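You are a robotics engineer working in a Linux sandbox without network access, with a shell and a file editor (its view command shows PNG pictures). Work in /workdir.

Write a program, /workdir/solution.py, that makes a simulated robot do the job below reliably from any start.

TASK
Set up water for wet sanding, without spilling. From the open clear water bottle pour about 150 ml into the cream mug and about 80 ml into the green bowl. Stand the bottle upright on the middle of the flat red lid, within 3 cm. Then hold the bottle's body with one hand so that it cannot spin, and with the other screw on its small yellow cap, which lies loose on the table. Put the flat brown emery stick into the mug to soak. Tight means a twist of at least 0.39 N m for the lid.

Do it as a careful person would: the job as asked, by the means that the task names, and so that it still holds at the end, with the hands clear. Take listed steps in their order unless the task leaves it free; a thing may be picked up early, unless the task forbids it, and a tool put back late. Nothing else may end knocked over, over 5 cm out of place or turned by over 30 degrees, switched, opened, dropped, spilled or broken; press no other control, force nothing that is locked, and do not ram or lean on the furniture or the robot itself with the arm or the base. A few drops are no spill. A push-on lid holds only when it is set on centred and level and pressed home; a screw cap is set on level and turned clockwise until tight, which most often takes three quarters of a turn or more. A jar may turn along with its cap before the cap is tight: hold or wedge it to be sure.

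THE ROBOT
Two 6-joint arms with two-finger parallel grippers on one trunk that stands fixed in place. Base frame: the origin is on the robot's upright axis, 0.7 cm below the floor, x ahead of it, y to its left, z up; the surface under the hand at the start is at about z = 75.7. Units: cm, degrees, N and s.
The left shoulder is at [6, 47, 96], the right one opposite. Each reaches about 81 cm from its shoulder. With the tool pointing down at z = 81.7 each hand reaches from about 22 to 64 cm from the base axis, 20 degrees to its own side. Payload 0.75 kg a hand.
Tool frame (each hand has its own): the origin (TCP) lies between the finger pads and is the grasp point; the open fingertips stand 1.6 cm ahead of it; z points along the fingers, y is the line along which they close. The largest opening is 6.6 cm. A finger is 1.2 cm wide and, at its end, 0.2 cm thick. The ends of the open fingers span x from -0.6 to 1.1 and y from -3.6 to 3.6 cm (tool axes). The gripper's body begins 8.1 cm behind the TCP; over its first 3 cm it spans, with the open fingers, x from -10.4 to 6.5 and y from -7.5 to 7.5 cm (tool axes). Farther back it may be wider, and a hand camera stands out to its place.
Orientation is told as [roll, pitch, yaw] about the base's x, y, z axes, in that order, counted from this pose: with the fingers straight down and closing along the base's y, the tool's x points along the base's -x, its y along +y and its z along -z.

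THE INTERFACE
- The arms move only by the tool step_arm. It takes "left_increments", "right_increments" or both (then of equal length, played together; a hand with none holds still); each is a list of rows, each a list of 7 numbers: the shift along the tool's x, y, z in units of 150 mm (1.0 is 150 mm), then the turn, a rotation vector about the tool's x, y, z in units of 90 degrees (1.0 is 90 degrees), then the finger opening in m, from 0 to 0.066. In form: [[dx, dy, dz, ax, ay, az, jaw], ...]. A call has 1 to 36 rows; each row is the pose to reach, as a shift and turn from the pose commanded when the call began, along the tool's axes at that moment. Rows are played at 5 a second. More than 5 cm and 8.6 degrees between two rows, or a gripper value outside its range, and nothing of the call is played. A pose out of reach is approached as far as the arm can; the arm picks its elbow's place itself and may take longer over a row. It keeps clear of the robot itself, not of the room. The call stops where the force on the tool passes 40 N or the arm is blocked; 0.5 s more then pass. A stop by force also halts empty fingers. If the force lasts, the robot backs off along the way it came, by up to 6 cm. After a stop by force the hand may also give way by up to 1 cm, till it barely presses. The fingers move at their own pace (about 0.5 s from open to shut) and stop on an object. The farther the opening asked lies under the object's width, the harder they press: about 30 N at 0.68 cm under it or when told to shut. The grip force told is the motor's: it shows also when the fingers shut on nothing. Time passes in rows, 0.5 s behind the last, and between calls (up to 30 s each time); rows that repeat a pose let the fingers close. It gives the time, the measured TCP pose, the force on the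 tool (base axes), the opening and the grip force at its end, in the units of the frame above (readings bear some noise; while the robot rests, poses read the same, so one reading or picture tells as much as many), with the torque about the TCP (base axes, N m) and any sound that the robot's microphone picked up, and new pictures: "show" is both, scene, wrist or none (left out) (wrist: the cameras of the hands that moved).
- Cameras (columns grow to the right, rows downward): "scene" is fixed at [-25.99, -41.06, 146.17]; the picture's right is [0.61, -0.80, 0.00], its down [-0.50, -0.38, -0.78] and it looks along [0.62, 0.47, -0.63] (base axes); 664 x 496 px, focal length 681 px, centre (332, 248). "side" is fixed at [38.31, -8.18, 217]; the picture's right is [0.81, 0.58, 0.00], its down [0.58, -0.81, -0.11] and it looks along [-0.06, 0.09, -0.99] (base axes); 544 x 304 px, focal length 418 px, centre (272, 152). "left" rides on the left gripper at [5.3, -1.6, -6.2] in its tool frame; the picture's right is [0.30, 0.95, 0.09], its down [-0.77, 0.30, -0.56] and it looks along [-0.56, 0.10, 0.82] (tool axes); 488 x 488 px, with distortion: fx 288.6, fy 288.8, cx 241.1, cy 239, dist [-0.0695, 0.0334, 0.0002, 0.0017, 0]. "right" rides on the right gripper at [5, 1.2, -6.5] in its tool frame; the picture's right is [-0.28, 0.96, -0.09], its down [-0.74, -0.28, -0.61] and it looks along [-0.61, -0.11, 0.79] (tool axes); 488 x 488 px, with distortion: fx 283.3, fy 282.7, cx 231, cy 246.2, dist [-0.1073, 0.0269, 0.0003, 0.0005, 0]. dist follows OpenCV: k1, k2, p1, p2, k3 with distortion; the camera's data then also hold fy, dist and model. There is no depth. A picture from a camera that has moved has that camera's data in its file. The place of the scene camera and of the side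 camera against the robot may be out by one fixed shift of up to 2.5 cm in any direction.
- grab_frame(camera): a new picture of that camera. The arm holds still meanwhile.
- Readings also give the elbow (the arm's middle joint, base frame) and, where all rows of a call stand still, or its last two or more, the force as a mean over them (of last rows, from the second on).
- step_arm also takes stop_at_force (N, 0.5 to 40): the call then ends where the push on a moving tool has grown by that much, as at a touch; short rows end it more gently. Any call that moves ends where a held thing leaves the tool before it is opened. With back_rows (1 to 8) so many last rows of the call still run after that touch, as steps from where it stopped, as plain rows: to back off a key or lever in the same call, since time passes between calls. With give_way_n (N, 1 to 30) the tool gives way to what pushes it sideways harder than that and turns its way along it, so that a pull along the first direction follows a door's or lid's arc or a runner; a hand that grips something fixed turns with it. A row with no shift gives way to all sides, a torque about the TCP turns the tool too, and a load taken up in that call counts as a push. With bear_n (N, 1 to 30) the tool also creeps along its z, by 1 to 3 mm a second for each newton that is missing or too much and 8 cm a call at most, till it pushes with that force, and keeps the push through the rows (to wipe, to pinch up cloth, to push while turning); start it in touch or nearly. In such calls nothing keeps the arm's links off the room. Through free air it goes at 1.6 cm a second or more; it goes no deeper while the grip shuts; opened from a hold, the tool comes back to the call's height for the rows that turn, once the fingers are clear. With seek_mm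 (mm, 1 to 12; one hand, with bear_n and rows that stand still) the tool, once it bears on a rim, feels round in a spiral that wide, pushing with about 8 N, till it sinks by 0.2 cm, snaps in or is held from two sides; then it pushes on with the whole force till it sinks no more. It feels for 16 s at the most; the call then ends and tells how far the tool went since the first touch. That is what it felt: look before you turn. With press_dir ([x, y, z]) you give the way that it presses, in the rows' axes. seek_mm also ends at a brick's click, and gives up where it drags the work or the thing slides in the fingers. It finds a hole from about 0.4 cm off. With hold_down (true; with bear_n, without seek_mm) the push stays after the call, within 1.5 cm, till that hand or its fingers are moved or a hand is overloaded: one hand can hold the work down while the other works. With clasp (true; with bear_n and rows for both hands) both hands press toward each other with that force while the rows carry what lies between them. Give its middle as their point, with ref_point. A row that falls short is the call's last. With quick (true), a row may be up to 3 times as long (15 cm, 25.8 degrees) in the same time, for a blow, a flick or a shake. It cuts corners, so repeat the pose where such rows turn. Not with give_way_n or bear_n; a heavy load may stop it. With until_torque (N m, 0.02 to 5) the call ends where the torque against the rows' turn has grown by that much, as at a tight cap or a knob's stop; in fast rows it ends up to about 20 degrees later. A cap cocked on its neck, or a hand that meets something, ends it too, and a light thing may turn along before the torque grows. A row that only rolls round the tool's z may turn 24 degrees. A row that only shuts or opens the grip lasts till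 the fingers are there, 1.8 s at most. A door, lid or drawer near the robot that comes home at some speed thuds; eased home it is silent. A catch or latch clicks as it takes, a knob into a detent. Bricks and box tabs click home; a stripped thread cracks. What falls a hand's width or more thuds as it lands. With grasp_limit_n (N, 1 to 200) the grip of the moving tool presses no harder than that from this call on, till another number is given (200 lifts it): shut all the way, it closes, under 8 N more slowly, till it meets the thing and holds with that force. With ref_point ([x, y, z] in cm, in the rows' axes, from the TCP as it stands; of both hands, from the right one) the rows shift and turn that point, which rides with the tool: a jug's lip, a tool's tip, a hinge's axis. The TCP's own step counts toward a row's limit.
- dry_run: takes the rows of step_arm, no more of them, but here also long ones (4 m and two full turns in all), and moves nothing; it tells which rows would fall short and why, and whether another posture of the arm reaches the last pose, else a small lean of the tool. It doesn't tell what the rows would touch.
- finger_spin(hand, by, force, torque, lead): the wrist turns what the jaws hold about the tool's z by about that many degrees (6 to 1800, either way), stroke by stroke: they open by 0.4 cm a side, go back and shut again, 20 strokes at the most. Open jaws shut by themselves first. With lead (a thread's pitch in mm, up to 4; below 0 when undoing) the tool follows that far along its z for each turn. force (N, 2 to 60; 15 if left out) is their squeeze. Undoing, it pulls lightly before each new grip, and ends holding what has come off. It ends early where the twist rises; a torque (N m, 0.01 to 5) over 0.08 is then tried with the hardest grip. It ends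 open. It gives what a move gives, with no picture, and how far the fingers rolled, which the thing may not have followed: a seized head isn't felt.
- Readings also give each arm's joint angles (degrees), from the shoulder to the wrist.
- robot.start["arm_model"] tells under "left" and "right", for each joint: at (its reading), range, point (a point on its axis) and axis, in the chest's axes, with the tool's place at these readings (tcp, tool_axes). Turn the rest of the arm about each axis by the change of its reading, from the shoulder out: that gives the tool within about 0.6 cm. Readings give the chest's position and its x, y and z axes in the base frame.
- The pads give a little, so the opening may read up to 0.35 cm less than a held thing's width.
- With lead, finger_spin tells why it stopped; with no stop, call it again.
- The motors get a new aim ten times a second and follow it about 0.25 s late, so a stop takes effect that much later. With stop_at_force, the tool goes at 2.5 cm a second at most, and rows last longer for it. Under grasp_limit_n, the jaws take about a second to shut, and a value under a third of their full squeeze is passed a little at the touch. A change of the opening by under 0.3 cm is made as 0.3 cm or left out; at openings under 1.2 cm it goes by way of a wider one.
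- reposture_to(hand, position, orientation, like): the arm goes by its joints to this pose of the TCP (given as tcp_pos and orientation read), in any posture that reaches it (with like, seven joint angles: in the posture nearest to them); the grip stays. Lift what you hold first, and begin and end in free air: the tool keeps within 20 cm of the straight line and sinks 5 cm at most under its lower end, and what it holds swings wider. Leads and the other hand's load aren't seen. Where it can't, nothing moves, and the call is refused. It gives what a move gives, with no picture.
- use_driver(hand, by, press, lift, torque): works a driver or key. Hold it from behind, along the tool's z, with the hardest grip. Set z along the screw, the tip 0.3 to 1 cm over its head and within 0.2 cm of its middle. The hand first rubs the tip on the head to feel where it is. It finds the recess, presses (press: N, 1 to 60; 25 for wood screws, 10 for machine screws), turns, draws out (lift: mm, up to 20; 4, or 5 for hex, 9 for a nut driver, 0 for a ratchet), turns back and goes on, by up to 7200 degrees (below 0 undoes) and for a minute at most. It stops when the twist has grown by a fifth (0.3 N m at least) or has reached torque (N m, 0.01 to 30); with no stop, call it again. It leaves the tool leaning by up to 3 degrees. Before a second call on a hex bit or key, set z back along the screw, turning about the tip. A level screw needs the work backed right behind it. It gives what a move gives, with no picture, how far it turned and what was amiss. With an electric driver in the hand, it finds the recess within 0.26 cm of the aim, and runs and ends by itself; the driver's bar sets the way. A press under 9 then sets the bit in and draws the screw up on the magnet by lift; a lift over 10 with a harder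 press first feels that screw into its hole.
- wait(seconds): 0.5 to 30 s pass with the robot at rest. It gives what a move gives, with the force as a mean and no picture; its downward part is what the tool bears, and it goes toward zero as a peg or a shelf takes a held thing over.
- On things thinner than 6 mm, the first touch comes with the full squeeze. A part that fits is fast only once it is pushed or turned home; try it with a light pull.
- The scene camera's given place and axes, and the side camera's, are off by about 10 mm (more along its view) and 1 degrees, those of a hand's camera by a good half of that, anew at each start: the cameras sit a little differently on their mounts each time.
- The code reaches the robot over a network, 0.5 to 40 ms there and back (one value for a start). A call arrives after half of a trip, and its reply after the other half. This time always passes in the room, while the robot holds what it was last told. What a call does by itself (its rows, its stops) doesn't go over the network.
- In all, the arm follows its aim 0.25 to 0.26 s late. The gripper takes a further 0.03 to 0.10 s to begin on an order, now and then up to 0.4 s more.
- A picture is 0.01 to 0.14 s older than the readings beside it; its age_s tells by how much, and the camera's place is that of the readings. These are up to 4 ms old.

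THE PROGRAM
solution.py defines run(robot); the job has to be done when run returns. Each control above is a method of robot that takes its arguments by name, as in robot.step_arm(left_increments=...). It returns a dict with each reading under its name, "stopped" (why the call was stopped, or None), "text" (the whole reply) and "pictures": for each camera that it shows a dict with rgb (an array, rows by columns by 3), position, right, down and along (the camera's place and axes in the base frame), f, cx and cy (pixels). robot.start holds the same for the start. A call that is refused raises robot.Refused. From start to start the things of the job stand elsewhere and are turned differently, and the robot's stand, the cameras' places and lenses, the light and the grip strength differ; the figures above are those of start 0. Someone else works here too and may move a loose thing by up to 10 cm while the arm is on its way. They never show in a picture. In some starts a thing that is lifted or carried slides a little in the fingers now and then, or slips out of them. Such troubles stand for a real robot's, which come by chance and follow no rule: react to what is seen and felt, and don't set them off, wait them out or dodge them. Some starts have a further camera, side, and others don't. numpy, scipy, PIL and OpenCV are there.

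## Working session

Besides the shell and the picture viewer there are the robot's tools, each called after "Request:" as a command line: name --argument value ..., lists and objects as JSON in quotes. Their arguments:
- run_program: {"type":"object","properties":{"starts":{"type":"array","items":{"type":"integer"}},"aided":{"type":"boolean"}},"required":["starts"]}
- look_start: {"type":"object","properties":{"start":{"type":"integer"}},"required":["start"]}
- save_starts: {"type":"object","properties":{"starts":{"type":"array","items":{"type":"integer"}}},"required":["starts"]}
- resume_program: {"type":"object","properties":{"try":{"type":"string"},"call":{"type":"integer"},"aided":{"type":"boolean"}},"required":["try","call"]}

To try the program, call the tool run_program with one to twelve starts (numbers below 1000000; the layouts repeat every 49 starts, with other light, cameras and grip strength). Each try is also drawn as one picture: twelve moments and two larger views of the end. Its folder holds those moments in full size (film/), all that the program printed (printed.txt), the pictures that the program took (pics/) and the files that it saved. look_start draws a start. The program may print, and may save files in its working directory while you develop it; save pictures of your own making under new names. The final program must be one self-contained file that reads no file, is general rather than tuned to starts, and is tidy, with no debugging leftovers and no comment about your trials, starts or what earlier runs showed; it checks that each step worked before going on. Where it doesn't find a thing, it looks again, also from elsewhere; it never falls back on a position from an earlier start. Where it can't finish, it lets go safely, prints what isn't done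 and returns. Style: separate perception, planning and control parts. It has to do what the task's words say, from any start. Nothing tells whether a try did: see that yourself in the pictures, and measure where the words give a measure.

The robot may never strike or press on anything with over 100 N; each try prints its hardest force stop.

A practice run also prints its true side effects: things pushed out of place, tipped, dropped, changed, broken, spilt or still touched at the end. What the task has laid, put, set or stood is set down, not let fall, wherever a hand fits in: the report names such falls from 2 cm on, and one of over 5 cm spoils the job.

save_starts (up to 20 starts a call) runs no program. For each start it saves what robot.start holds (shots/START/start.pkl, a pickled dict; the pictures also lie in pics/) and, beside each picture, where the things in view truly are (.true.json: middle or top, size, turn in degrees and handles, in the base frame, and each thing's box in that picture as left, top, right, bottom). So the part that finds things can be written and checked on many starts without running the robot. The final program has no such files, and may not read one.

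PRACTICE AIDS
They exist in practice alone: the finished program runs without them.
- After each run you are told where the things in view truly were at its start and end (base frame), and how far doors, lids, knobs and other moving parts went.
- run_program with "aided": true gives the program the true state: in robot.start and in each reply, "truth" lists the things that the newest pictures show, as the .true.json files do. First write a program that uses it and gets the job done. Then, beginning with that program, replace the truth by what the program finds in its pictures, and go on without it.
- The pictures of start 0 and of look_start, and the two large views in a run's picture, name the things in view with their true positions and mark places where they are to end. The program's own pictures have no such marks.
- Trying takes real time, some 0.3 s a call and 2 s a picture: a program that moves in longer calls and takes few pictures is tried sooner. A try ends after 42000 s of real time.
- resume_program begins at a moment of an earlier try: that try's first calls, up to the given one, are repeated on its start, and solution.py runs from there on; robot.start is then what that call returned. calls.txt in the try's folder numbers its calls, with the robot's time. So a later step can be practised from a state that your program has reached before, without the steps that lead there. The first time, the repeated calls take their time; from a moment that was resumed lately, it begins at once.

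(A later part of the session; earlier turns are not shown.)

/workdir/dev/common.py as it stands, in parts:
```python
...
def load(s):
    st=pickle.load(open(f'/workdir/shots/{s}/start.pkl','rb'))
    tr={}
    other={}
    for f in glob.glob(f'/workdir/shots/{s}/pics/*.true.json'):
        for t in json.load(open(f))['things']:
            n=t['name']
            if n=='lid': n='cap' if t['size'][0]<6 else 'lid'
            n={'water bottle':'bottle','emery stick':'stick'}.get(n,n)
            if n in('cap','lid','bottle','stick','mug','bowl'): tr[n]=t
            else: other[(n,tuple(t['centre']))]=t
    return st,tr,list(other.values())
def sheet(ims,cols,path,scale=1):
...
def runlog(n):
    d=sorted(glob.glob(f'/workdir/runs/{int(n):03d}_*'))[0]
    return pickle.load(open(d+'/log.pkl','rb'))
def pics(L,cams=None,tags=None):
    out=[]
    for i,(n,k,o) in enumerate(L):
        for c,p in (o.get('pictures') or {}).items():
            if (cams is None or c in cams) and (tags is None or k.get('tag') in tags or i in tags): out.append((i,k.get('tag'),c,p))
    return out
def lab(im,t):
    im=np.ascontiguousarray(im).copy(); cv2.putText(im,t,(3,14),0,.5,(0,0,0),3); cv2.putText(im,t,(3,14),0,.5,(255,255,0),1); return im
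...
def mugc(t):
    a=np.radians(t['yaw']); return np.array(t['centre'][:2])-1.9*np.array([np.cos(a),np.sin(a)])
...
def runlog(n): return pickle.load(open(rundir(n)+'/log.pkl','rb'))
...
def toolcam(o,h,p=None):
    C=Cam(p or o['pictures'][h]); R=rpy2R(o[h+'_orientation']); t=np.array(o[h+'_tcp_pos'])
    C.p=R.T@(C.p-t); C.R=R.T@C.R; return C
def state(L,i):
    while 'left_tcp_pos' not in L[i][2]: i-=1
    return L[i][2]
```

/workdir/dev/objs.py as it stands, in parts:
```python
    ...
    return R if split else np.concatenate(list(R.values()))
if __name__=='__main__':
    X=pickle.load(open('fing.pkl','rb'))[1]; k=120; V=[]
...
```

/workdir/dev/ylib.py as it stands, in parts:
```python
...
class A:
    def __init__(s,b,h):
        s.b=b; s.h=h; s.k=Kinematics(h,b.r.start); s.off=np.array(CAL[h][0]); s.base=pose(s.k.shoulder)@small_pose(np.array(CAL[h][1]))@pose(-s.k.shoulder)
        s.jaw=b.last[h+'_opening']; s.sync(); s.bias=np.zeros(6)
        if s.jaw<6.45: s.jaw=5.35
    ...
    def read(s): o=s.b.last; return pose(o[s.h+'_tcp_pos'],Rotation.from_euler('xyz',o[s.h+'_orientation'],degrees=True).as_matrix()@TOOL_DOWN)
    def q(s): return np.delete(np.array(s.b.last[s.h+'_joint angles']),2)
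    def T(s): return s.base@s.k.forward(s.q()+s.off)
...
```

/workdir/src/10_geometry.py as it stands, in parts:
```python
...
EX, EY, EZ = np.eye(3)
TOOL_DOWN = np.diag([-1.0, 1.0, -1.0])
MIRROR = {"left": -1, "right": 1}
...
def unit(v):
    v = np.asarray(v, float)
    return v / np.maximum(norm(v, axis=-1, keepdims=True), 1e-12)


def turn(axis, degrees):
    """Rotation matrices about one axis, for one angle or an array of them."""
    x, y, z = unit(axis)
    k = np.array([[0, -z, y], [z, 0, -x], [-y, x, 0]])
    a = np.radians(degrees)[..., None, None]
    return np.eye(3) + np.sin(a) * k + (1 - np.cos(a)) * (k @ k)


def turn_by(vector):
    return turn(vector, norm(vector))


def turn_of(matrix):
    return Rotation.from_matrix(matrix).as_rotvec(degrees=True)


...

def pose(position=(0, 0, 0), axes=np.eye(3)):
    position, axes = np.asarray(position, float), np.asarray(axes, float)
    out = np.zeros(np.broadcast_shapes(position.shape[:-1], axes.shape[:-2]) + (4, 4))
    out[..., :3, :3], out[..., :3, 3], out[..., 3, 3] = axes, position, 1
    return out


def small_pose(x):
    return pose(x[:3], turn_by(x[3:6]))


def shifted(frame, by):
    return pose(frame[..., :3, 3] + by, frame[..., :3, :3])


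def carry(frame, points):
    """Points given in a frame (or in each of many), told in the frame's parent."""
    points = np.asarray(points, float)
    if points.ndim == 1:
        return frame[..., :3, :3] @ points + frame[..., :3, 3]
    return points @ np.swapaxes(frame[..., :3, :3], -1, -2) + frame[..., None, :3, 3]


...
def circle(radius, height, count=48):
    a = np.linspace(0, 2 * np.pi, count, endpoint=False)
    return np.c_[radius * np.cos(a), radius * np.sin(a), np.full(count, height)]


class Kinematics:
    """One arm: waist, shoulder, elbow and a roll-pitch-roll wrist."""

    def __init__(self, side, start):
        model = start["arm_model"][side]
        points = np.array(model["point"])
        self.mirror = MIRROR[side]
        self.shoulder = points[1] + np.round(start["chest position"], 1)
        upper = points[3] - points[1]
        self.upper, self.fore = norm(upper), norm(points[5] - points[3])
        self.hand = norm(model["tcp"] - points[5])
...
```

View /workdir/tmp/a.png

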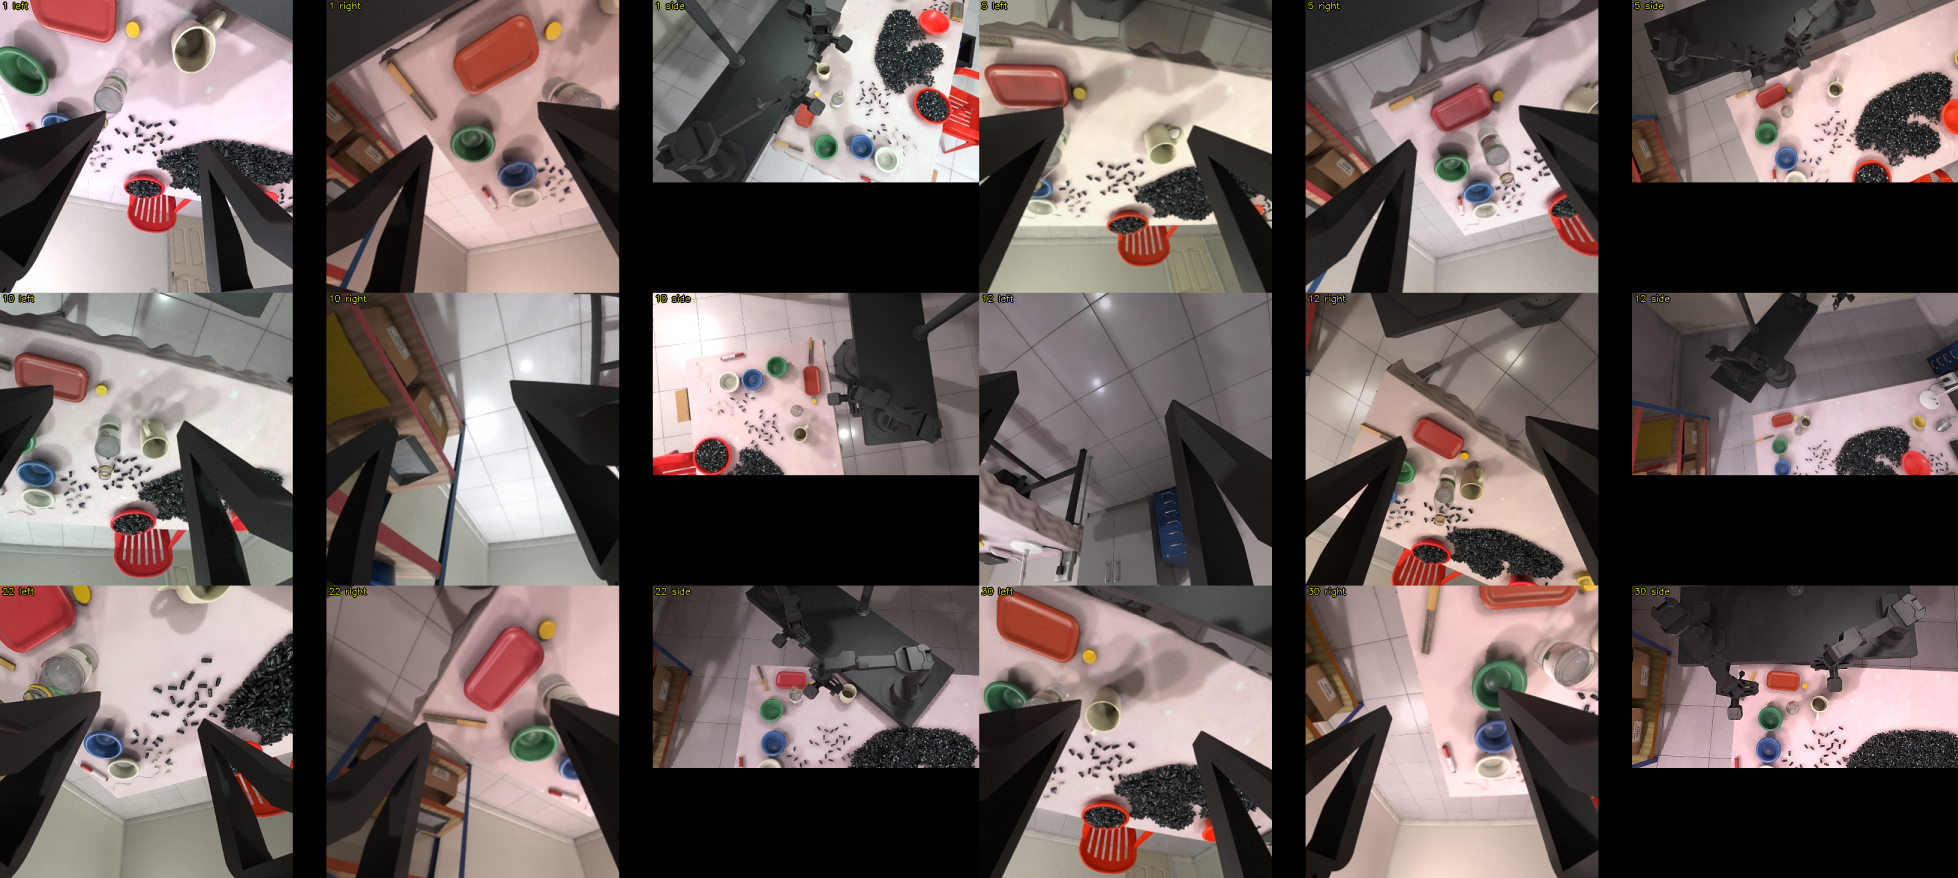

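```bash
cd /workdir/src; python3 - <<'E'
s=open('10_geometry.py').read()
s=s.replace('''    return turn(vector, norm(vector))
''','''    return Rotation.from_rotvec(vector, degrees=True).as_matrix()
''')
s=s.replace('''def small_pose(x):
    return pose(x[:3], turn_by(x[3:6]))
''','''def small_pose(x):
    """The pose given by a shift and a rotation vector."""
    return pose(x[..., :3], turn_by(x[..., 3:6]))


def small_vector(frame):
    return np.concatenate([frame[..., :3, 3], turn_of(frame[..., :3, :3])], axis=-1)
''')
s=s.replace('''

class Kinematics:''','''

def rounded_box(half_length, half_width, radius, height):
    ring = circle(radius, height) @ turn(EZ, 1.0)
    return ring + np.sign(ring) * [half_length - radius, half_width - radius, 0]


def ramp(value, low, high):
    return np.clip((value - low) / (high - low), 0, 1)


class Kinematics:''')
open('10_geometry.py','w').write(s)
E
cat > 20_pictures.py <<'E'
# ---------------------------------------------------------------- perception: single pictures

FINGER_EDGES = np.array([[[1.535, 1.731, -2.0], [0.787, 0.216, 1.6]],
                         [[0.45, 0.0, 1.646], [-0.45, 0.0, 1.646]],
                         [[-0.228, 0.0, 1.6], [-1.501, 0.345, -2.0]]])
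FINGER_CORNERS = np.array([[0.8, 0.22, 1.65], [0.8, 0, 1.65], [-0.6, 0, 1.65],
                           [-2.6, 0.6, -5], [-2.6, 3, -4], [1.6, 1.9, -2.4]])

# Each tint is 1 on its thing and 0 around it; r, g and b are logarithms, counted from the cloth's colour.
TINTS = {
    "red": lambda r, g, b: ramp(r - g, 0, 0.8) * ramp(g - b, 0.5, 0.3),
    "green": lambda r, g, b: ramp(g - np.maximum(r, b - 0.05), 0, 0.3),
    "yellow": lambda r, g, b: ramp(g - b, 0, 0.8) * ramp(r - g, -0.25, -0.1),
    "pale yellow": lambda r, g, b: ramp(g - b, 0, 0.4) * ramp(r - g, -0.25, -0.1),
    "cream": lambda r, g, b: ramp(g - b, 0, 0.2),
    "tan": lambda r, g, b: ramp(r - b, 0.1, 0.45) * ramp(g - b, 0.05, 0.25),
    "brown": lambda r, g, b: ramp(b, 0, -0.8),
    "black": lambda r, g, b: ramp(g, 0, -1.6),
}


class Picture:
    """A picture with its lens and the best known pose of its camera."""

    def __init__(self, source, data, readings, cloth=None):
        self.source, self.rgb = source, np.asarray(data["rgb"], np.float32)
        self.size = np.array(self.rgb.shape[1::-1])
        self.focal = np.array([data["f"], data.get("fy", data["f"])])
        self.centre = np.array([data["cx"], data["cy"]])
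        self.distortion = np.array(data.get("dist", np.zeros(5)), float)
        axes = np.array([data["right"], data["down"], data["along"]]).T
        self.frame = pose(data["position"], Rotation.from_matrix(axes).as_matrix())
        self.hidden = np.zeros(self.rgb.shape[:2], np.uint8)
        self.joints = read_joints(readings, source) if source in MIRROR else np.zeros(6)
        self.jaw = readings.get(source + "_opening")
        self.cloth = self.bright_colour()
        if cloth is not None:
            self.cloth = cloth * self.cloth.mean() / cloth.mean()
        self.tints = {}

    def bright_colour(self):
        pixels = self.rgb[::2, ::2].reshape(-1, 3)
        dimmest = pixels.min(axis=1)
        bright = pixels[dimmest >= np.percentile(dimmest, 75)]
        unclipped = bright[bright.max(axis=1) < 250]
        return np.median(unclipped if len(unclipped) > 800 else bright, axis=0) + 1

    def logarithms(self):
        return np.moveaxis(np.log(cv2.GaussianBlur(self.rgb, (0, 0), 0.7) / self.cloth + 0.08), 2, 0)

    def tint(self, colour):
        if colour not in self.tints:
            self.tints[colour] = TINTS[colour](*self.logarithms()).astype(np.float32)
        return self.tints[colour]

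    def project(self, points):
        """Pixels of points; those far outside the view are kept just off the picture."""
        local = (points - self.frame[:3, 3]) @ self.frame[:3, :3]
        depth = np.maximum(local[..., 2], norm(local[..., :2], axis=-1) / 1.9 + 1e-6)
        x, y = local[..., 0] / depth, local[..., 1] / depth
        k1, k2, p1, p2, k3 = self.distortion
        r = x * x + y * y
        gain = 1 + r * (k1 + r * (k2 + r * k3))
        bent = [x * gain + 2 * p1 * x * y + p2 * (r + 2 * x * x), y * gain + 2 * p2 * x * y + p1 * (r + 2 * y * y)]
        return np.stack(bent, axis=-1) * self.focal + self.centre

    def on_plane(self, pixels, height):
        """Where the rays of the pixels meet a level plane; very far off if they do not."""
        lens = np.array([[self.focal[0], 0, self.centre[0]], [0, self.focal[1], self.centre[1]], [0, 0, 1]])
        flat = cv2.undistortPoints(np.asarray(pixels, float).reshape(-1, 1, 2), lens, self.distortion)[:, 0]
        rays = np.c_[flat, np.ones(len(flat))] @ self.frame[:3, :3].T
        length = (height - self.frame[2, 3]) / (rays[:, 2:] + 1e-9)
        return self.frame[:3, 3] + rays * np.where(length > 0, length, 1e4)

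    def scale(self, point):
        """Pixels per centimetre at a point."""
        return self.focal[0] / norm(point - self.frame[:3, 3])

    def shows(self, pixels):
        inside = ((pixels >= 3) & (pixels < self.size - 3)).all(axis=-1)
        column, row = np.moveaxis(np.clip(pixels, 0, self.size - 1).astype(int), -1, 0)
        return inside & (self.hidden[row, column] == 0)

    def hide(self, points, border=4):
        corners = cv2.convexHull(self.project(points).astype(np.int32))
        cv2.fillConvexPoly(self.hidden, corners, 1)
        cv2.polylines(self.hidden, [corners], True, 1, 2 * border)


def read_joints(readings, side):
    return np.delete(np.array(readings[side + "_joint angles"], float), 2)


def read_tool(readings, side):
    axes = Rotation.from_euler("xyz", readings[side + "_orientation"], degrees=True).as_matrix()
    return pose(readings[side + "_tcp_pos"], axes @ TOOL_DOWN)


def sample(image, pixels):
    pixels = pixels.astype(np.float32)
    return cv2.remap(image, pixels[..., 0], pixels[..., 1], cv2.INTER_LINEAR, borderMode=cv2.BORDER_REPLICATE)


def slopes(image, pixels, normals, reach, blur):
    """How fast an image changes on short lines through the pixels, scaled to the height of a step."""
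    steps = np.arange(-reach - 2, reach + 2.1, 0.5)
    values = sample(image, pixels[:, None] + steps[:, None] * normals[:, None])
    return steps[4:-4], ndimage.gaussian_filter1d(values, 2 * blur, axis=1, order=1)[:, 4:-4] * 5 * blur


def peaks(steps, values):
    k = np.clip(values.argmax(axis=1), 1, len(steps) - 2)
    before, top, after = (values[np.arange(len(k)), k + i] for i in (-1, 0, 1))
    part = (before - after) / (2 * np.minimum(before - 2 * top + after, -1e-9))
    return steps[k] + np.clip(part, -1, 1) * (steps[1] - steps[0]), top


class Shape:
    """The convex part of a thing that is traced in pictures. Its yaw repeats after `period` degrees."""

    def __init__(self, colour, layers, period=0, seed=None):
        points = np.vstack(layers)
        self.lift = (points[:, 2].min() + points[:, 2].max()) / 2
        self.points = points - self.lift * EZ
        self.colour, self.seed, self.period = colour, seed or colour, period

    def outline(self, picture, frame, count=48):
        """Points on the silhouette, and the outward directions there in the picture."""
        pixels = picture.project(carry(frame, self.points))
        first = cv2.convexHull(pixels.astype(np.float32), returnPoints=False)[:, 0]
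        second = np.roll(first, -1)
        sides = pixels[second] - pixels[first]
        lengths = norm(sides, axis=1) + 1e-9
        ends = np.cumsum(lengths)
        along = (np.arange(count) + 0.5) / count * ends[-1]
        k = np.searchsorted(ends, along)
        part = ((ends[k] - along) / lengths[k])[:, None]
        points = self.points[first[k]] * part + self.points[second[k]] * (1 - part)
        return points, sides[k, ::-1] * [1, -1] / lengths[k, None]


class Fingers:
    """The edges of the fingers, in the tool's frame, as their own hand's camera sees them."""

    colour = "black"

    def __init__(self, jaw):
        points = np.vstack([np.linspace(a, b, n + 2)[1:-1] for (a, b), n in zip(FINGER_EDGES, (20, 8, 20))])
        ways = np.repeat(FINGER_EDGES[:, 1] - FINGER_EDGES[:, 0], (20, 8, 20), axis=0)
        points = points + EY * jaw / 2
        self.points, self.ways = np.vstack([points, points * [1, -1, 1]]), np.vstack([ways, ways * [-1, 1, -1]])

    def outline(self, picture, frame):
        here, there = picture.project(carry(frame, np.stack([self.points, self.points + self.ways * 1e-3])))
        return self.points, unit(there - here)[:, ::-1] * [-1, 1]


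SHAPES = {
    "lid": Shape("red", [rounded_box(8.6, 4.8, 3.25, 0.85), rounded_box(8.47, 4.87, 3.0, 2.5)], period=180),
    "bowl": Shape("green", [circle(6.18, 3.7), circle(6.18, 4.15)]),
    "mug": Shape("cream", [circle(3.75, 0.2), circle(3.84, 9.4)]),
    "cap": Shape("yellow", [circle(1.45, 0.0), circle(1.45, 1.3)]),
    "bottle": Shape("pale yellow", [circle(1.6, 19.65), circle(1.6, 20.05)]),
    "stick": Shape("brown", [rounded_box(8.0, 0.88, 0.02, z) for z in (0.0, 0.9)], period=360, seed="tan"),
}


class Sighting:
    """A shape fitted to the edges of one picture, starting from a guess of its pose."""

    def __init__(self, picture, shape, guess, reach, spread=(5, 5, 1, 2, 2, 20)):
        self.picture, self.shape, self.frame = picture, shape, guess
        self.fit = self.cover = 0.0
        self.slide(reach)
        anchor = self.frame
        for step in (min(reach, 8), min(reach, 5), 3, 2, 2):
            if not self.refine(step, anchor, np.array(spread, float)):
                self.fit = self.cover = 0.0
                break
        self.in_camera = inv(picture.frame) @ self.frame

    @property
    def place(self):
        """The pose in the base frame, by what is now known of the camera."""
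        return self.picture.frame @ self.in_camera

    def edges(self, reach):
        points, normals = self.shape.outline(self.picture, self.frame)
        pixels = self.picture.project(carry(self.frame, points))
        steps, rises = slopes(self.picture.tint(self.shape.colour), pixels, normals, reach, 1.2)
        return points, normals, pixels, steps, -rises

    def slide(self, reach):
        """Shift the guess across the view to where its outline meets the most edges."""
        _, normals, pixels, steps, drops = self.edges(reach)
        drops = ndimage.maximum_filter1d(np.clip(drops, 0, 0.6), 1 + int(reach) // 3, axis=1)
        grid = np.arange(-int(reach), int(reach) + 1)
        shifts = np.stack(np.meshgrid(grid, grid), axis=-1).reshape(-1, 2)
        shifts = shifts[norm(shifts, axis=1) <= reach]
        k = np.clip(np.round((shifts @ normals.T - steps[0]) * 2).astype(int), 0, len(steps) - 1)
        votes = (drops[np.arange(len(drops)), k] * self.picture.shows(pixels + shifts[:, None])).sum(axis=1)
        best = shifts[np.argmax(votes * (1 - 0.15 * norm(shifts, axis=1) / reach))]
        camera = self.picture.frame
        depth = (self.frame[:3, 3] - camera[:3, 3]) @ camera[:3, 2]
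        self.frame = shifted(self.frame, camera[:3, :2] @ (best / self.picture.focal) * depth)

    def refine(self, reach, anchor, spread):
        points, normals, pixels, steps, drops = self.edges(reach)
        offsets, strength = peaks(steps, drops * (1 - 0.3 * (steps / reach) ** 2))
        found = pixels + offsets[:, None] * normals
        steps, changes = slopes(self.picture.rgb, found, normals, 2, 0.6)
        found = found + peaks(steps, norm(changes, axis=2))[0][:, None] * normals
        shown = self.picture.shows(found)
        valid = shown & (strength > 0.15)
        if valid.sum() < 8:
            return False
        for _ in range(2):
            nudged = self.frame @ small_pose(np.vstack([np.zeros(6), np.eye(6) * 1e-3]))
            gaps = ((self.picture.project(carry(nudged, points)) - found) * normals).sum(axis=-1)
            weights = np.sqrt(valid / (1 + (gaps[0] / (0.25 * reach)) ** 2))
            self.equations = np.c_[(gaps[1:] - gaps[0]).T * 1e3, gaps[0]] * weights[:, None]
            prior = np.c_[np.eye(6), small_vector(inv(anchor) @ self.frame)] * (reach / 2 / spread)[:, None]
            both = np.vstack([self.equations, prior])
            change = -np.linalg.lstsq(both[:, :6], both[:, 6], rcond=None)[0]
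            self.frame = self.frame @ small_pose(change)
            self.equations[:, 6] += self.equations[:, :6] @ change
        matched = (valid & (np.abs(gaps[0]) < 0.8 + 0.015 * self.picture.scale(self.frame[:3, 3]))).sum()
        self.fit, self.cover = matched / shown.sum(), matched / len(points)
        return True

    def constraint(self, floor):
        """Six linear equations in the shape's offset from this fit, which trust it no further than `floor`."""
        rows = np.linalg.qr(self.equations, mode="r")[:6]
        blur = rows[:, :6] * floor
        return np.linalg.solve(np.linalg.cholesky(np.eye(6) + blur @ blur.T), rows)


def blobs(picture, shape, height):
    """Middle, long direction and relative size of each patch of the shape's colour, laid out at its height."""
    mask = ((picture.tint(shape.seed) > 0.5) & (picture.hidden == 0)).astype(np.uint8)
    mask = cv2.morphologyEx(mask, cv2.MORPH_CLOSE, np.ones((3, 3), np.uint8))
    for contour in cv2.findContours(mask, cv2.RETR_EXTERNAL, cv2.CHAIN_APPROX_SIMPLE)[0]:
        hull = cv2.convexHull(contour)
        moments = cv2.moments(hull)
        if moments["m00"] < 12:
            continue
        middle = picture.on_plane([moments["m10"] / moments["m00"], moments["m01"] / moments["m00"]], height)[0]
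        if middle[0] > 12 and np.hypot(middle[0], max(abs(middle[1]) - 45, 0)) < 90:
            rim = picture.on_plane(hull[:, 0], height)[:, :2]
            _, (length, width), yaw = cv2.minAreaRect(rim.astype(np.float32))
            frame = pose(middle, turn(EZ, (yaw if length > width else yaw + 90) if shape.period else 0.0))
            whole = cv2.convexHull(picture.project(carry(frame, shape.points)).astype(np.float32))
            yield frame, moments["m00"] / max(cv2.contourArea(whole), 1)


def search(picture, name, table):
    """Every place in the picture where the thing may be."""
    shape, guesses = SHAPES[name], []
    for frame, size in blobs(picture, shape, table + shape.lift):
        if name == "stick" and 0.15 < size < 2:
            guesses += [frame @ pose(EX * along) for along in (-4, 0, 4)]
        elif 0.25 < size < 2.5:
            guesses.append(frame)
    return [Sighting(picture, shape, guess, np.clip(2 * picture.scale(guess[:3, 3]), 4, 30)) for guess in guesses[:24]]


E
cd ../dev; cat > mk.sh <<'E'
#!/bin/sh
cat /workdir/src/*.py > /workdir/dev/sol.py
E
chmod +x mk.sh; ./mk.sh
cat > p1.py <<'E'
import sys,time
from common import load,mugc,sheet,lab,pickle
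from sol import *
np.set_printoptions(suppress=True,precision=2,linewidth=200)
R=[];t0=time.time()
for s in range(60):
    st,tr,_=load(s)
    for c,d in st['pictures'].items():
        p=Picture(c,d,st)
        if c in MIRROR:
            T=read_tool(st,c)
            for sg in(1,-1): p.hide(carry(T,(FINGER_CORNERS+EY*3.3)*[1,sg,1]),10)
        for n in SHAPES:
            if n not in tr: continue
            xy=mugc(tr[n]) if n=='mug' else np.array(tr[n]['centre'][:2]); z0=tr['bottle']['foot_top_z'][0]
            vis=p.shows(p.project(np.r_[xy,z0+SHAPES[n].lift]))
            S=search(p,n,75.2)
            R.append((s,c,n,bool(vis),[(norm(g.frame[:2,3]-xy),g.fit,g.cover,p.scale(g.frame[:3,3]),g.frame[2,3]-z0-SHAPES[n].lift,*p.project(g.frame[:3,3])) for g in S if g.fit>0]))
print(time.time()-t0)
pickle.dump(R,open('p1.pkl','wb'))
for n in SHAPES:
    for cs in(['scene'],['side'],['left','right']):
        r=[x for x in R if x[2]==n and x[1] in cs]
        tp=np.array([max([g[1] for g in x[4] if g[0]<6 and g[2]>.35]+[0]) for x in r if x[3]]); fp=np.array([max([g[1] for g in x[4] if g[0]>=6 and g[2]>.35]+[0]) for x in r])
        print(n,cs[0],len(tp),'TP',np.percentile(tp,[5,10,25,50,75]),'FP',np.percentile(fp,[50,75,90,97,100]))
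E
python3 p1.py
```

```text
34.79184651374817
lid scene 60 TP [0.65 0.69 0.74 0.82 0.92] FP [0.   0.   0.   0.36 0.42]
lid side 60 TP [0.42 0.52 0.7  0.82 0.92] FP [0.   0.   0.   0.38 0.46]
lid left 100 TP [0.   0.   0.76 0.94 0.98] FP [0. 0. 0. 0. 0.]
bowl scene 59 TP [0.   0.   0.7  0.88 0.93] FP [0.   0.   0.05 0.93 0.98]
bowl side 58 TP [0.   0.53 0.71 0.83 0.91] FP [0.   0.   0.   0.9  0.94]
bowl left 70 TP [0.   0.   0.63 0.87 0.93] FP [0.   0.   0.   0.83 0.94]
mug scene 60 TP [0.   0.   0.43 0.6  0.69] FP [0.   0.   0.   0.48 0.5 ]
mug side 60 TP [0.   0.39 0.52 0.61 0.71] FP [0.   0.35 0.38 0.43 0.56]
mug left 62 TP [0.42 0.5  0.61 0.67 0.71] FP [0.   0.   0.   0.15 0.45]
cap scene 59 TP [0.34 0.45 0.59 0.77 0.88] FP [0.   0.38 0.45 0.5  0.62]
cap side 59 TP [0.58 0.66 0.91 0.98 1.  ] FP [0.   0.   0.   0.43 0.48]
cap left 103 TP [0.54 0.6  0.65 0.81 0.92] FP [0.   0.   0.   0.17 0.77]
bottle scene 60 TP [0.   0.   0.52 0.61 0.67] FP [0.42 0.48 0.59 0.69 0.88]
bottle side 60 TP [0. 0. 0. 0. 0.] FP [0.55 0.67 0.79 0.86 0.92]
bottle left 18 TP [0.   0.   0.   0.55 0.74] FP [0.   0.   0.36 0.47 0.66]
stick scene 60 TP [0.46 0.56 0.79 0.9  0.98] FP [0.41 0.53 0.63 0.69 0.71]
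stick side 60 TP [0.   0.   0.52 0.78 0.94] FP [0.4  0.46 0.52 0.62 0.71]
stick left 61 TP [0.52 0.68 0.79 0.92 0.96] FP [0.   0.46 0.61 0.67 0.95]
```

```bash
cd /workdir/dev; cat > p2.py <<'E'
import sys
from common import load,mugc,sheet,lab,pickle
from sol import *
R=pickle.load(open('p1.pkl','rb')); ims=[]
for spec in sys.argv[1:]:
    n,cs,k=spec.split(':'); cs=['left','right'] if cs=='hand' else [cs]
    r=[x for x in R if x[2]==n and x[1] in cs and x[3]]; key=lambda x:max([g[1] for g in x[4] if g[0]<6 and g[2]>.35]+[0]); r.sort(key=key)
    for x in r[::int(k)][:7]:
        st,tr,_=load(x[0]); p=Picture(x[1],st['pictures'][x[1]],st)
        xy=mugc(tr[n]) if n=='mug' else np.array(tr[n]['centre'][:2]); P=np.r_[xy,tr['bottle']['foot_top_z'][0]+SHAPES[n].lift]
        u=p.project(P); w=int(p.scale(P)*(np.abs(SHAPES[n].points).max()+4)*2)
        a=cv2.getRectSubPix(p.rgb,(w,w),tuple(u)); t=cv2.getRectSubPix(p.tint(SHAPES[n].seed),(w,w),tuple(u))*255
        near=min(x[4],key=lambda g:g[0]-5*g[1]) if x[4] else (0,0,0)
        ims+=[lab(cv2.resize(a.astype(np.uint8),(130,130),interpolation=cv2.INTER_CUBIC),f'{x[0]}{x[1][:2]} {near[0]:.0f} {near[1]:.2f}'),cv2.resize(t.astype(np.uint8),(130,130))]
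sheet(ims,14,'../tmp/a.png')
E
python3 p2.py bowl:scene:1 bowl:hand:2 lid:hand:2 mug:scene:3 mug:side:3 cap:scene:2 bottle:scene:3 bottle:side:8 stick:side:2
```

```text
(no output)
```

View /workdir/tmp/a.png

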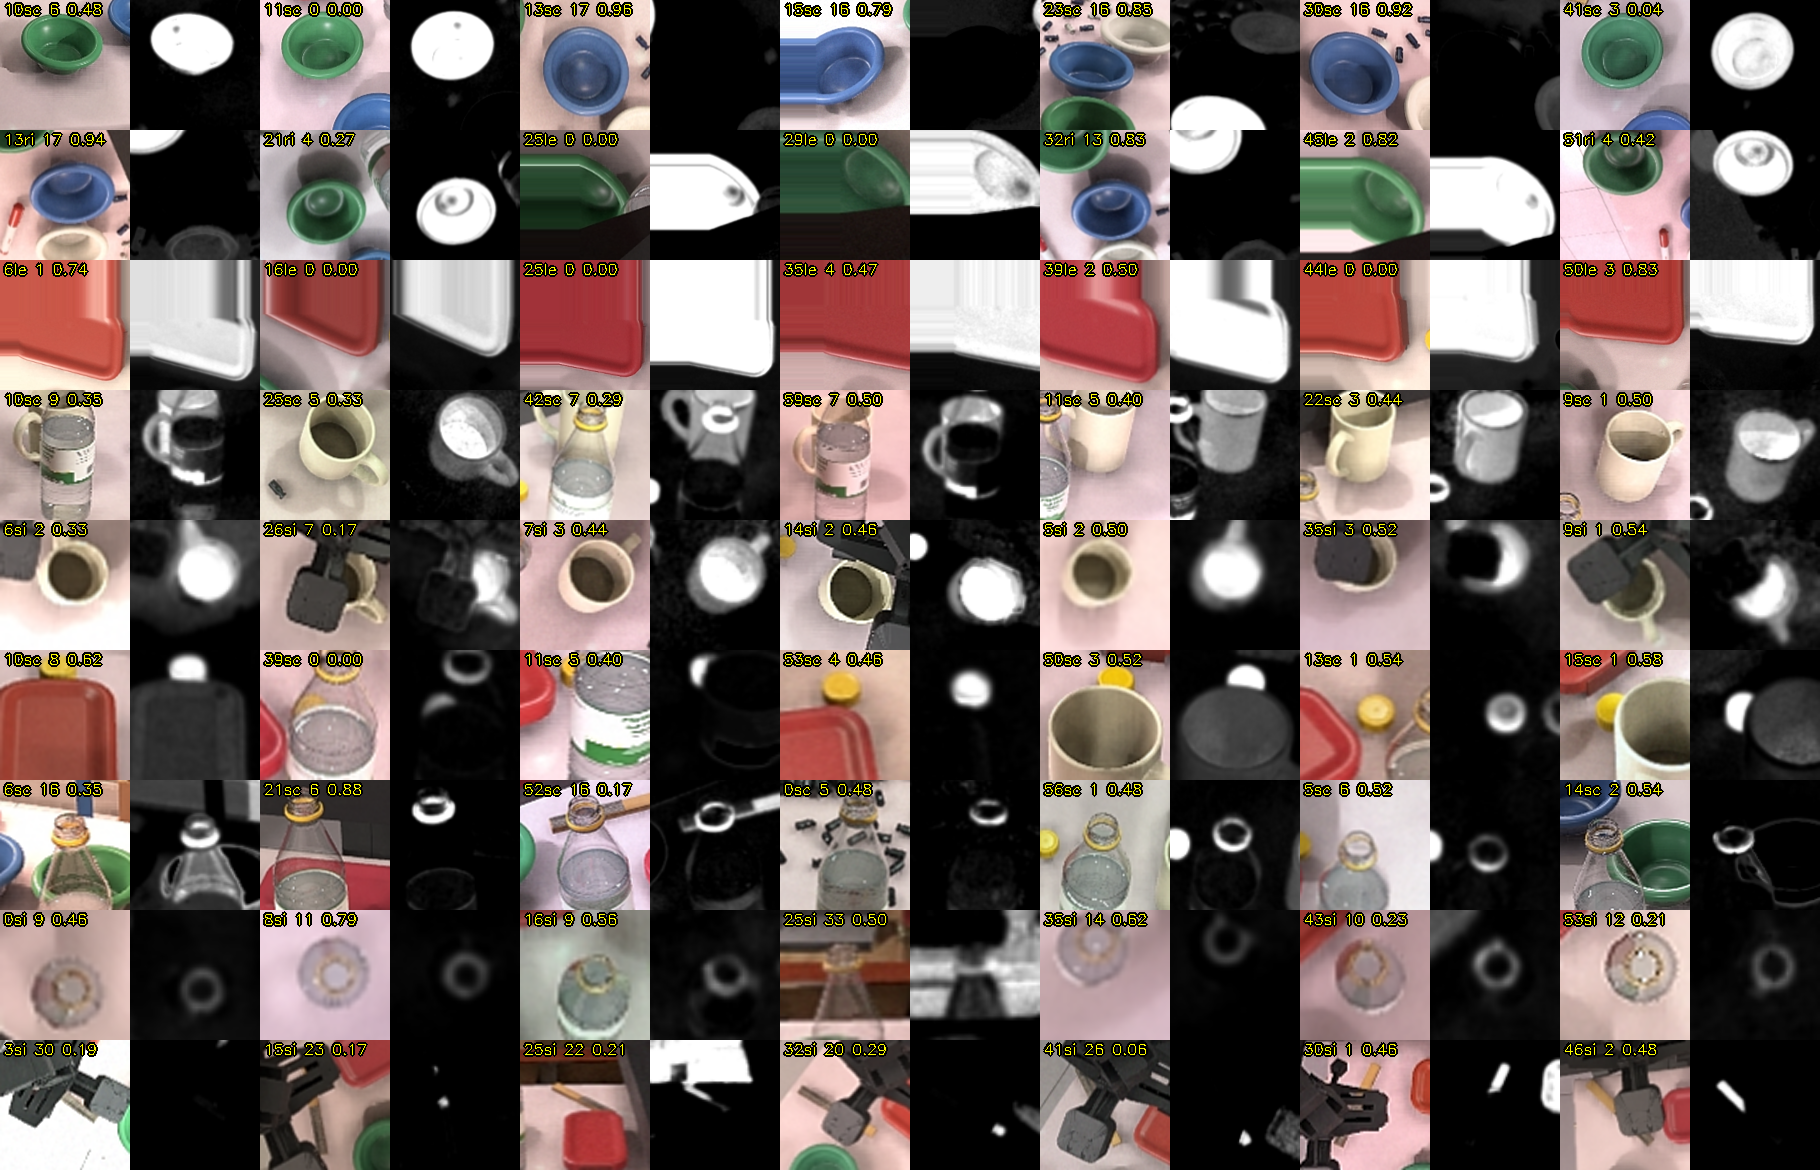

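```bash
cd /workdir/src; python3 - <<'E'
s=open('20_pictures.py').read()
def rep(a,b):
    global s
    assert a in s,a
    s=s.replace(a,b)
rep('np.asarray(data["rgb"], np.float32)','np.ascontiguousarray(data["rgb"], np.uint8)')
rep('''        return np.moveaxis(np.log(cv2.GaussianBlur(self.rgb, (0, 0), 0.7) / self.cloth + 0.08), 2, 0)''',
'''        smooth = cv2.GaussianBlur(self.rgb.astype(np.float32), (0, 0), 0.7)
        return np.moveaxis(np.log(smooth / np.float32(self.cloth) + 0.08), 2, 0)''')
rep('TINTS[colour](*self.logarithms()).astype(np.float32)','TINTS[colour](*self.logarithms())')
rep('''    pixels = pixels.astype(np.float32)
    return cv2.remap(image, pixels[..., 0], pixels[..., 1], cv2.INTER_LINEAR, borderMode=cv2.BORDER_REPLICATE)''',
'''    column, row = np.moveaxis(pixels.astype(np.float32), -1, 0)
    return cv2.remap(image, column, row, cv2.INTER_LINEAR, borderMode=cv2.BORDER_REPLICATE).astype(float)''')
rep('ramp(g - b, 0, 0.2),','ramp(g - b, 0, 0.15),')
rep('''def __init__(self, colour, layers, period=0, seed=None):''','''def __init__(self, colour, layers, long=False, seed=None, handle=None):''')
rep('''        self.colour, self.seed, self.period = colour, seed or colour, period
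''','''        self.colour, self.seed, self.long = colour, seed or colour, long
        self.handle = None if handle is None else np.array(handle) - self.lift * EZ
        self.spread = np.array([5, 5, 1, 2, 2, 20 if long else 0.01])
''')
rep('''"""The convex part of a thing that is traced in pictures. Its yaw repeats after `period` degrees."""''','''"""The convex part of a thing that is traced in pictures, with its origin `lift` over the thing's foot."""''')
rep('''    colour = "black"
''','''    colour, long, spread = "black", False, np.array([0.5, 0.5, 0.5, 0.7, 0.7, 0.7])
''')
rep('period=180','long=True')
rep('''[circle(3.75, 0.2), circle(3.84, 9.4)]),''','''[circle(3.75, 0.2), circle(3.84, 9.4)],
                 handle=[[4.8, 0, 8.0], [6.0, 0, 7.9], [7.0, 0, 6.7], [7.1, 0, 5.4], [6.4, 0, 3.9], [5.1, 0, 2.8]]),''')
rep('''period=360, seed="tan"),''','''long=True, seed="tan",
                   handle=[[x, 0, 0.9] for x in range(2, 8)]),''')
rep(', reach, spread=(5, 5, 1, 2, 2, 20)):',', reach):')
rep('self.refine(step, anchor, np.array(spread, float))','self.refine(step, anchor)')
rep('def refine(self, reach, anchor, spread)','def refine(self, reach, anchor)')
rep('(reach / 2 / spread)','(reach / self.shape.spread)')
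rep('shape.period','shape.long')
rep('''    mask = ((picture.tint(shape.seed) > 0.5) & (picture.hidden == 0)).astype(np.uint8)
    mask = cv2.morphologyEx(mask, cv2.MORPH_CLOSE, np.ones((3, 3), np.uint8))
    for contour in cv2.findContours(mask, cv2.RETR_EXTERNAL, cv2.CHAIN_APPROX_SIMPLE)[0]:
''','''    mask = ((picture.tint(shape.seed) > level) & (picture.hidden == 0)).astype(np.uint8)
    mask = cv2.morphologyEx(mask, cv2.MORPH_CLOSE, np.ones((3, 3), np.uint8))
    for contour in cv2.findContours(mask, cv2.RETR_LIST, cv2.CHAIN_APPROX_SIMPLE)[0]:
''')
rep('''        if moments["m00"] < 12:''','''        if moments["m00"] < 20 or cv2.contourArea(contour, True) > 0:''')
rep('def blobs(picture, shape, height):','def blobs(picture, shape, height, level):')
i=s.index('def search(')
s=s[:i]+'''def search(picture, name, height):
    """Sightings at every place in the picture where the thing may be."""
    shape, guesses = SHAPES[name], []
    for level in (0.6, 0.25):
        for frame, size in blobs(picture, shape, height + shape.lift, level):
            if (0.15 if name == "stick" else 0.3) < size < 3:
                for along in (-4, 0, 4) if name == "stick" else (0,):
                    guess = frame @ pose(EX * along)
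                    if all(norm(guess[:3] - other[:3]) > 0.7 for other in guesses):
                        guesses.append(guess)
    found = [Sighting(picture, shape, guess, picture.pixels_for(2, guess)) for guess in guesses[:30]]
    return [sighting for sighting in found if sighting.good]


'''
rep('''    def shows(self''','''    def pixels_for(self, length, frame):
        return int(np.clip(length * self.scale(frame[:3, 3]), 4, 36))

    def shows(self''')
rep('''    def edges(self''','''    @property
    def good(self):
        return self.fit > 0.45 and self.cover > 0.3

    def distance(self, point):
        """How far off a point lies; the line of sight, which one picture tells poorly, counts less."""
        middle = self.in_camera[:3, 3]
        offset = carry(inv(self.picture.frame), point) - middle
        return norm(offset - 0.6 * (offset @ unit(middle)) * unit(middle))

    def edges(self''')
open('20_pictures.py','w').write(s)
E
cd ../dev; ./mk.sh; python3 - <<'E'
s=open('common.py').read()
s=s.replace("            if n in('cap',","            if n=='bowl' and n in tr and tr[n]['centre'][0]<t['centre'][0]-3: continue\n            if n in('cap',")
open('common.py','w').write(s)
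s=open('p1.py').read()
s=s.replace("norm(g.frame[:2,3]-xy)","g.distance(np.r_[xy,z0+SHAPES[n].lift])")
open('p1.py','w').write(s)
E
python3 p1.py
```

```text
54.80082607269287
lid scene 60 TP [0.48 0.6  0.71 0.79 0.88] FP [0. 0. 0. 0. 0.]
lid side 60 TP [0.   0.5  0.68 0.82 0.92] FP [0.   0.   0.   0.   0.52]
lid left 100 TP [0.   0.   0.61 0.9  0.98] FP [0. 0. 0. 0. 0.]
bowl scene 60 TP [0.52 0.58 0.71 0.88 0.94] FP [0.   0.   0.46 0.6  0.67]
bowl side 60 TP [0.62 0.66 0.73 0.85 0.94] FP [0.   0.   0.77 1.   1.  ]
bowl left 70 TP [0.   0.   0.54 0.82 0.92] FP [0. 0. 0. 0. 0.]
mug scene 60 TP [0.   0.   0.49 0.6  0.67] FP [0.   0.   0.   0.   0.46]
mug side 60 TP [0.   0.   0.49 0.58 0.67] FP [0.   0.   0.   0.56 0.86]
mug left 62 TP [0.   0.48 0.58 0.65 0.69] FP [0. 0. 0. 0. 0.]
cap scene 59 TP [0.   0.5  0.61 0.77 0.86] FP [0.   0.   0.   0.51 0.56]
cap side 59 TP [0.54 0.66 0.89 0.98 1.  ] FP [0.   0.23 0.51 0.57 0.85]
cap left 103 TP [0.54 0.58 0.62 0.73 0.9 ] FP [0.   0.   0.   0.   0.76]
bottle scene 60 TP [0.   0.43 0.54 0.62 0.69] FP [0.   0.   0.52 0.58 0.65]
bottle side 60 TP [0.   0.   0.   0.23 0.58] FP [0.   0.48 0.54 0.58 0.71]
bottle left 18 TP [0.   0.   0.   0.68 0.75] FP [0.   0.   0.   0.51 0.65]
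stick scene 60 TP [0.46 0.61 0.75 0.92 0.96] FP [0.   0.48 0.56 0.67 0.71]
stick side 60 TP [0.   0.   0.52 0.78 0.96] FP [0.   0.   0.52 0.61 0.69]
stick left 61 TP [0.54 0.58 0.79 0.89 0.94] FP [0.   0.46 0.58 0.67 0.85]
```

```bash
cd /workdir/dev; cat > p3.py <<'E'
import sys
from common import load,mugc,sheet,lab,pickle,runlog,pics,state
from sol import *
def overlay(g,size=230):
    p=g.picture; pts,nr,px,steps,drops=g.edges(2); o,st=peaks(steps,drops); f=px+o[:,None]*nr
    s2,ch=slopes(p.rgb,f,nr,2,.6); f2=f+peaks(s2,norm(ch,axis=2))[0][:,None]*nr
    c=(px.min(0)+px.max(0))/2; w=np.ptp(px,axis=0).max()*1.15+8; k=size/w
    M=np.array([[k,0,size/2-c[0]*k],[0,k,size/2-c[1]*k]]); im=cv2.warpAffine(p.rgb,M,(size,size),flags=cv2.INTER_CUBIC)
    T=lambda u:np.round(((u-c)*k+size/2)*16).astype(np.int32)
    cv2.polylines(im,[T(px)],True,(0,255,255),1,cv2.LINE_AA,4)
    for q in T(f2): cv2.circle(im,tuple(q),20,(0,0,255),-1,cv2.LINE_AA,4)
    return lab(im,f'{g.fit:.2f} {g.cover:.2f} {w:.0f}')
if __name__=='__main__':
  ims=[]
  for n in('mug','cap','bottle','lid','bowl'):
    row=[]
    for r in('7_0','7_4','7_7'):
        L=runlog(r)
        for i,t,c,d in pics(L,['left','right'])[1::5]:
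            p=Picture(c,d,state(L,i)); S=search(p,n,75.2)
            if S: row.append(overlay(max(S,key=lambda g:g.cover)))
    ims+=[row[k] for k in np.linspace(0,len(row)-1,8).astype(int)]
  sheet(ims,8,'../tmp/a.png')
E
python3 p3.py
```

```text
(no output)
```

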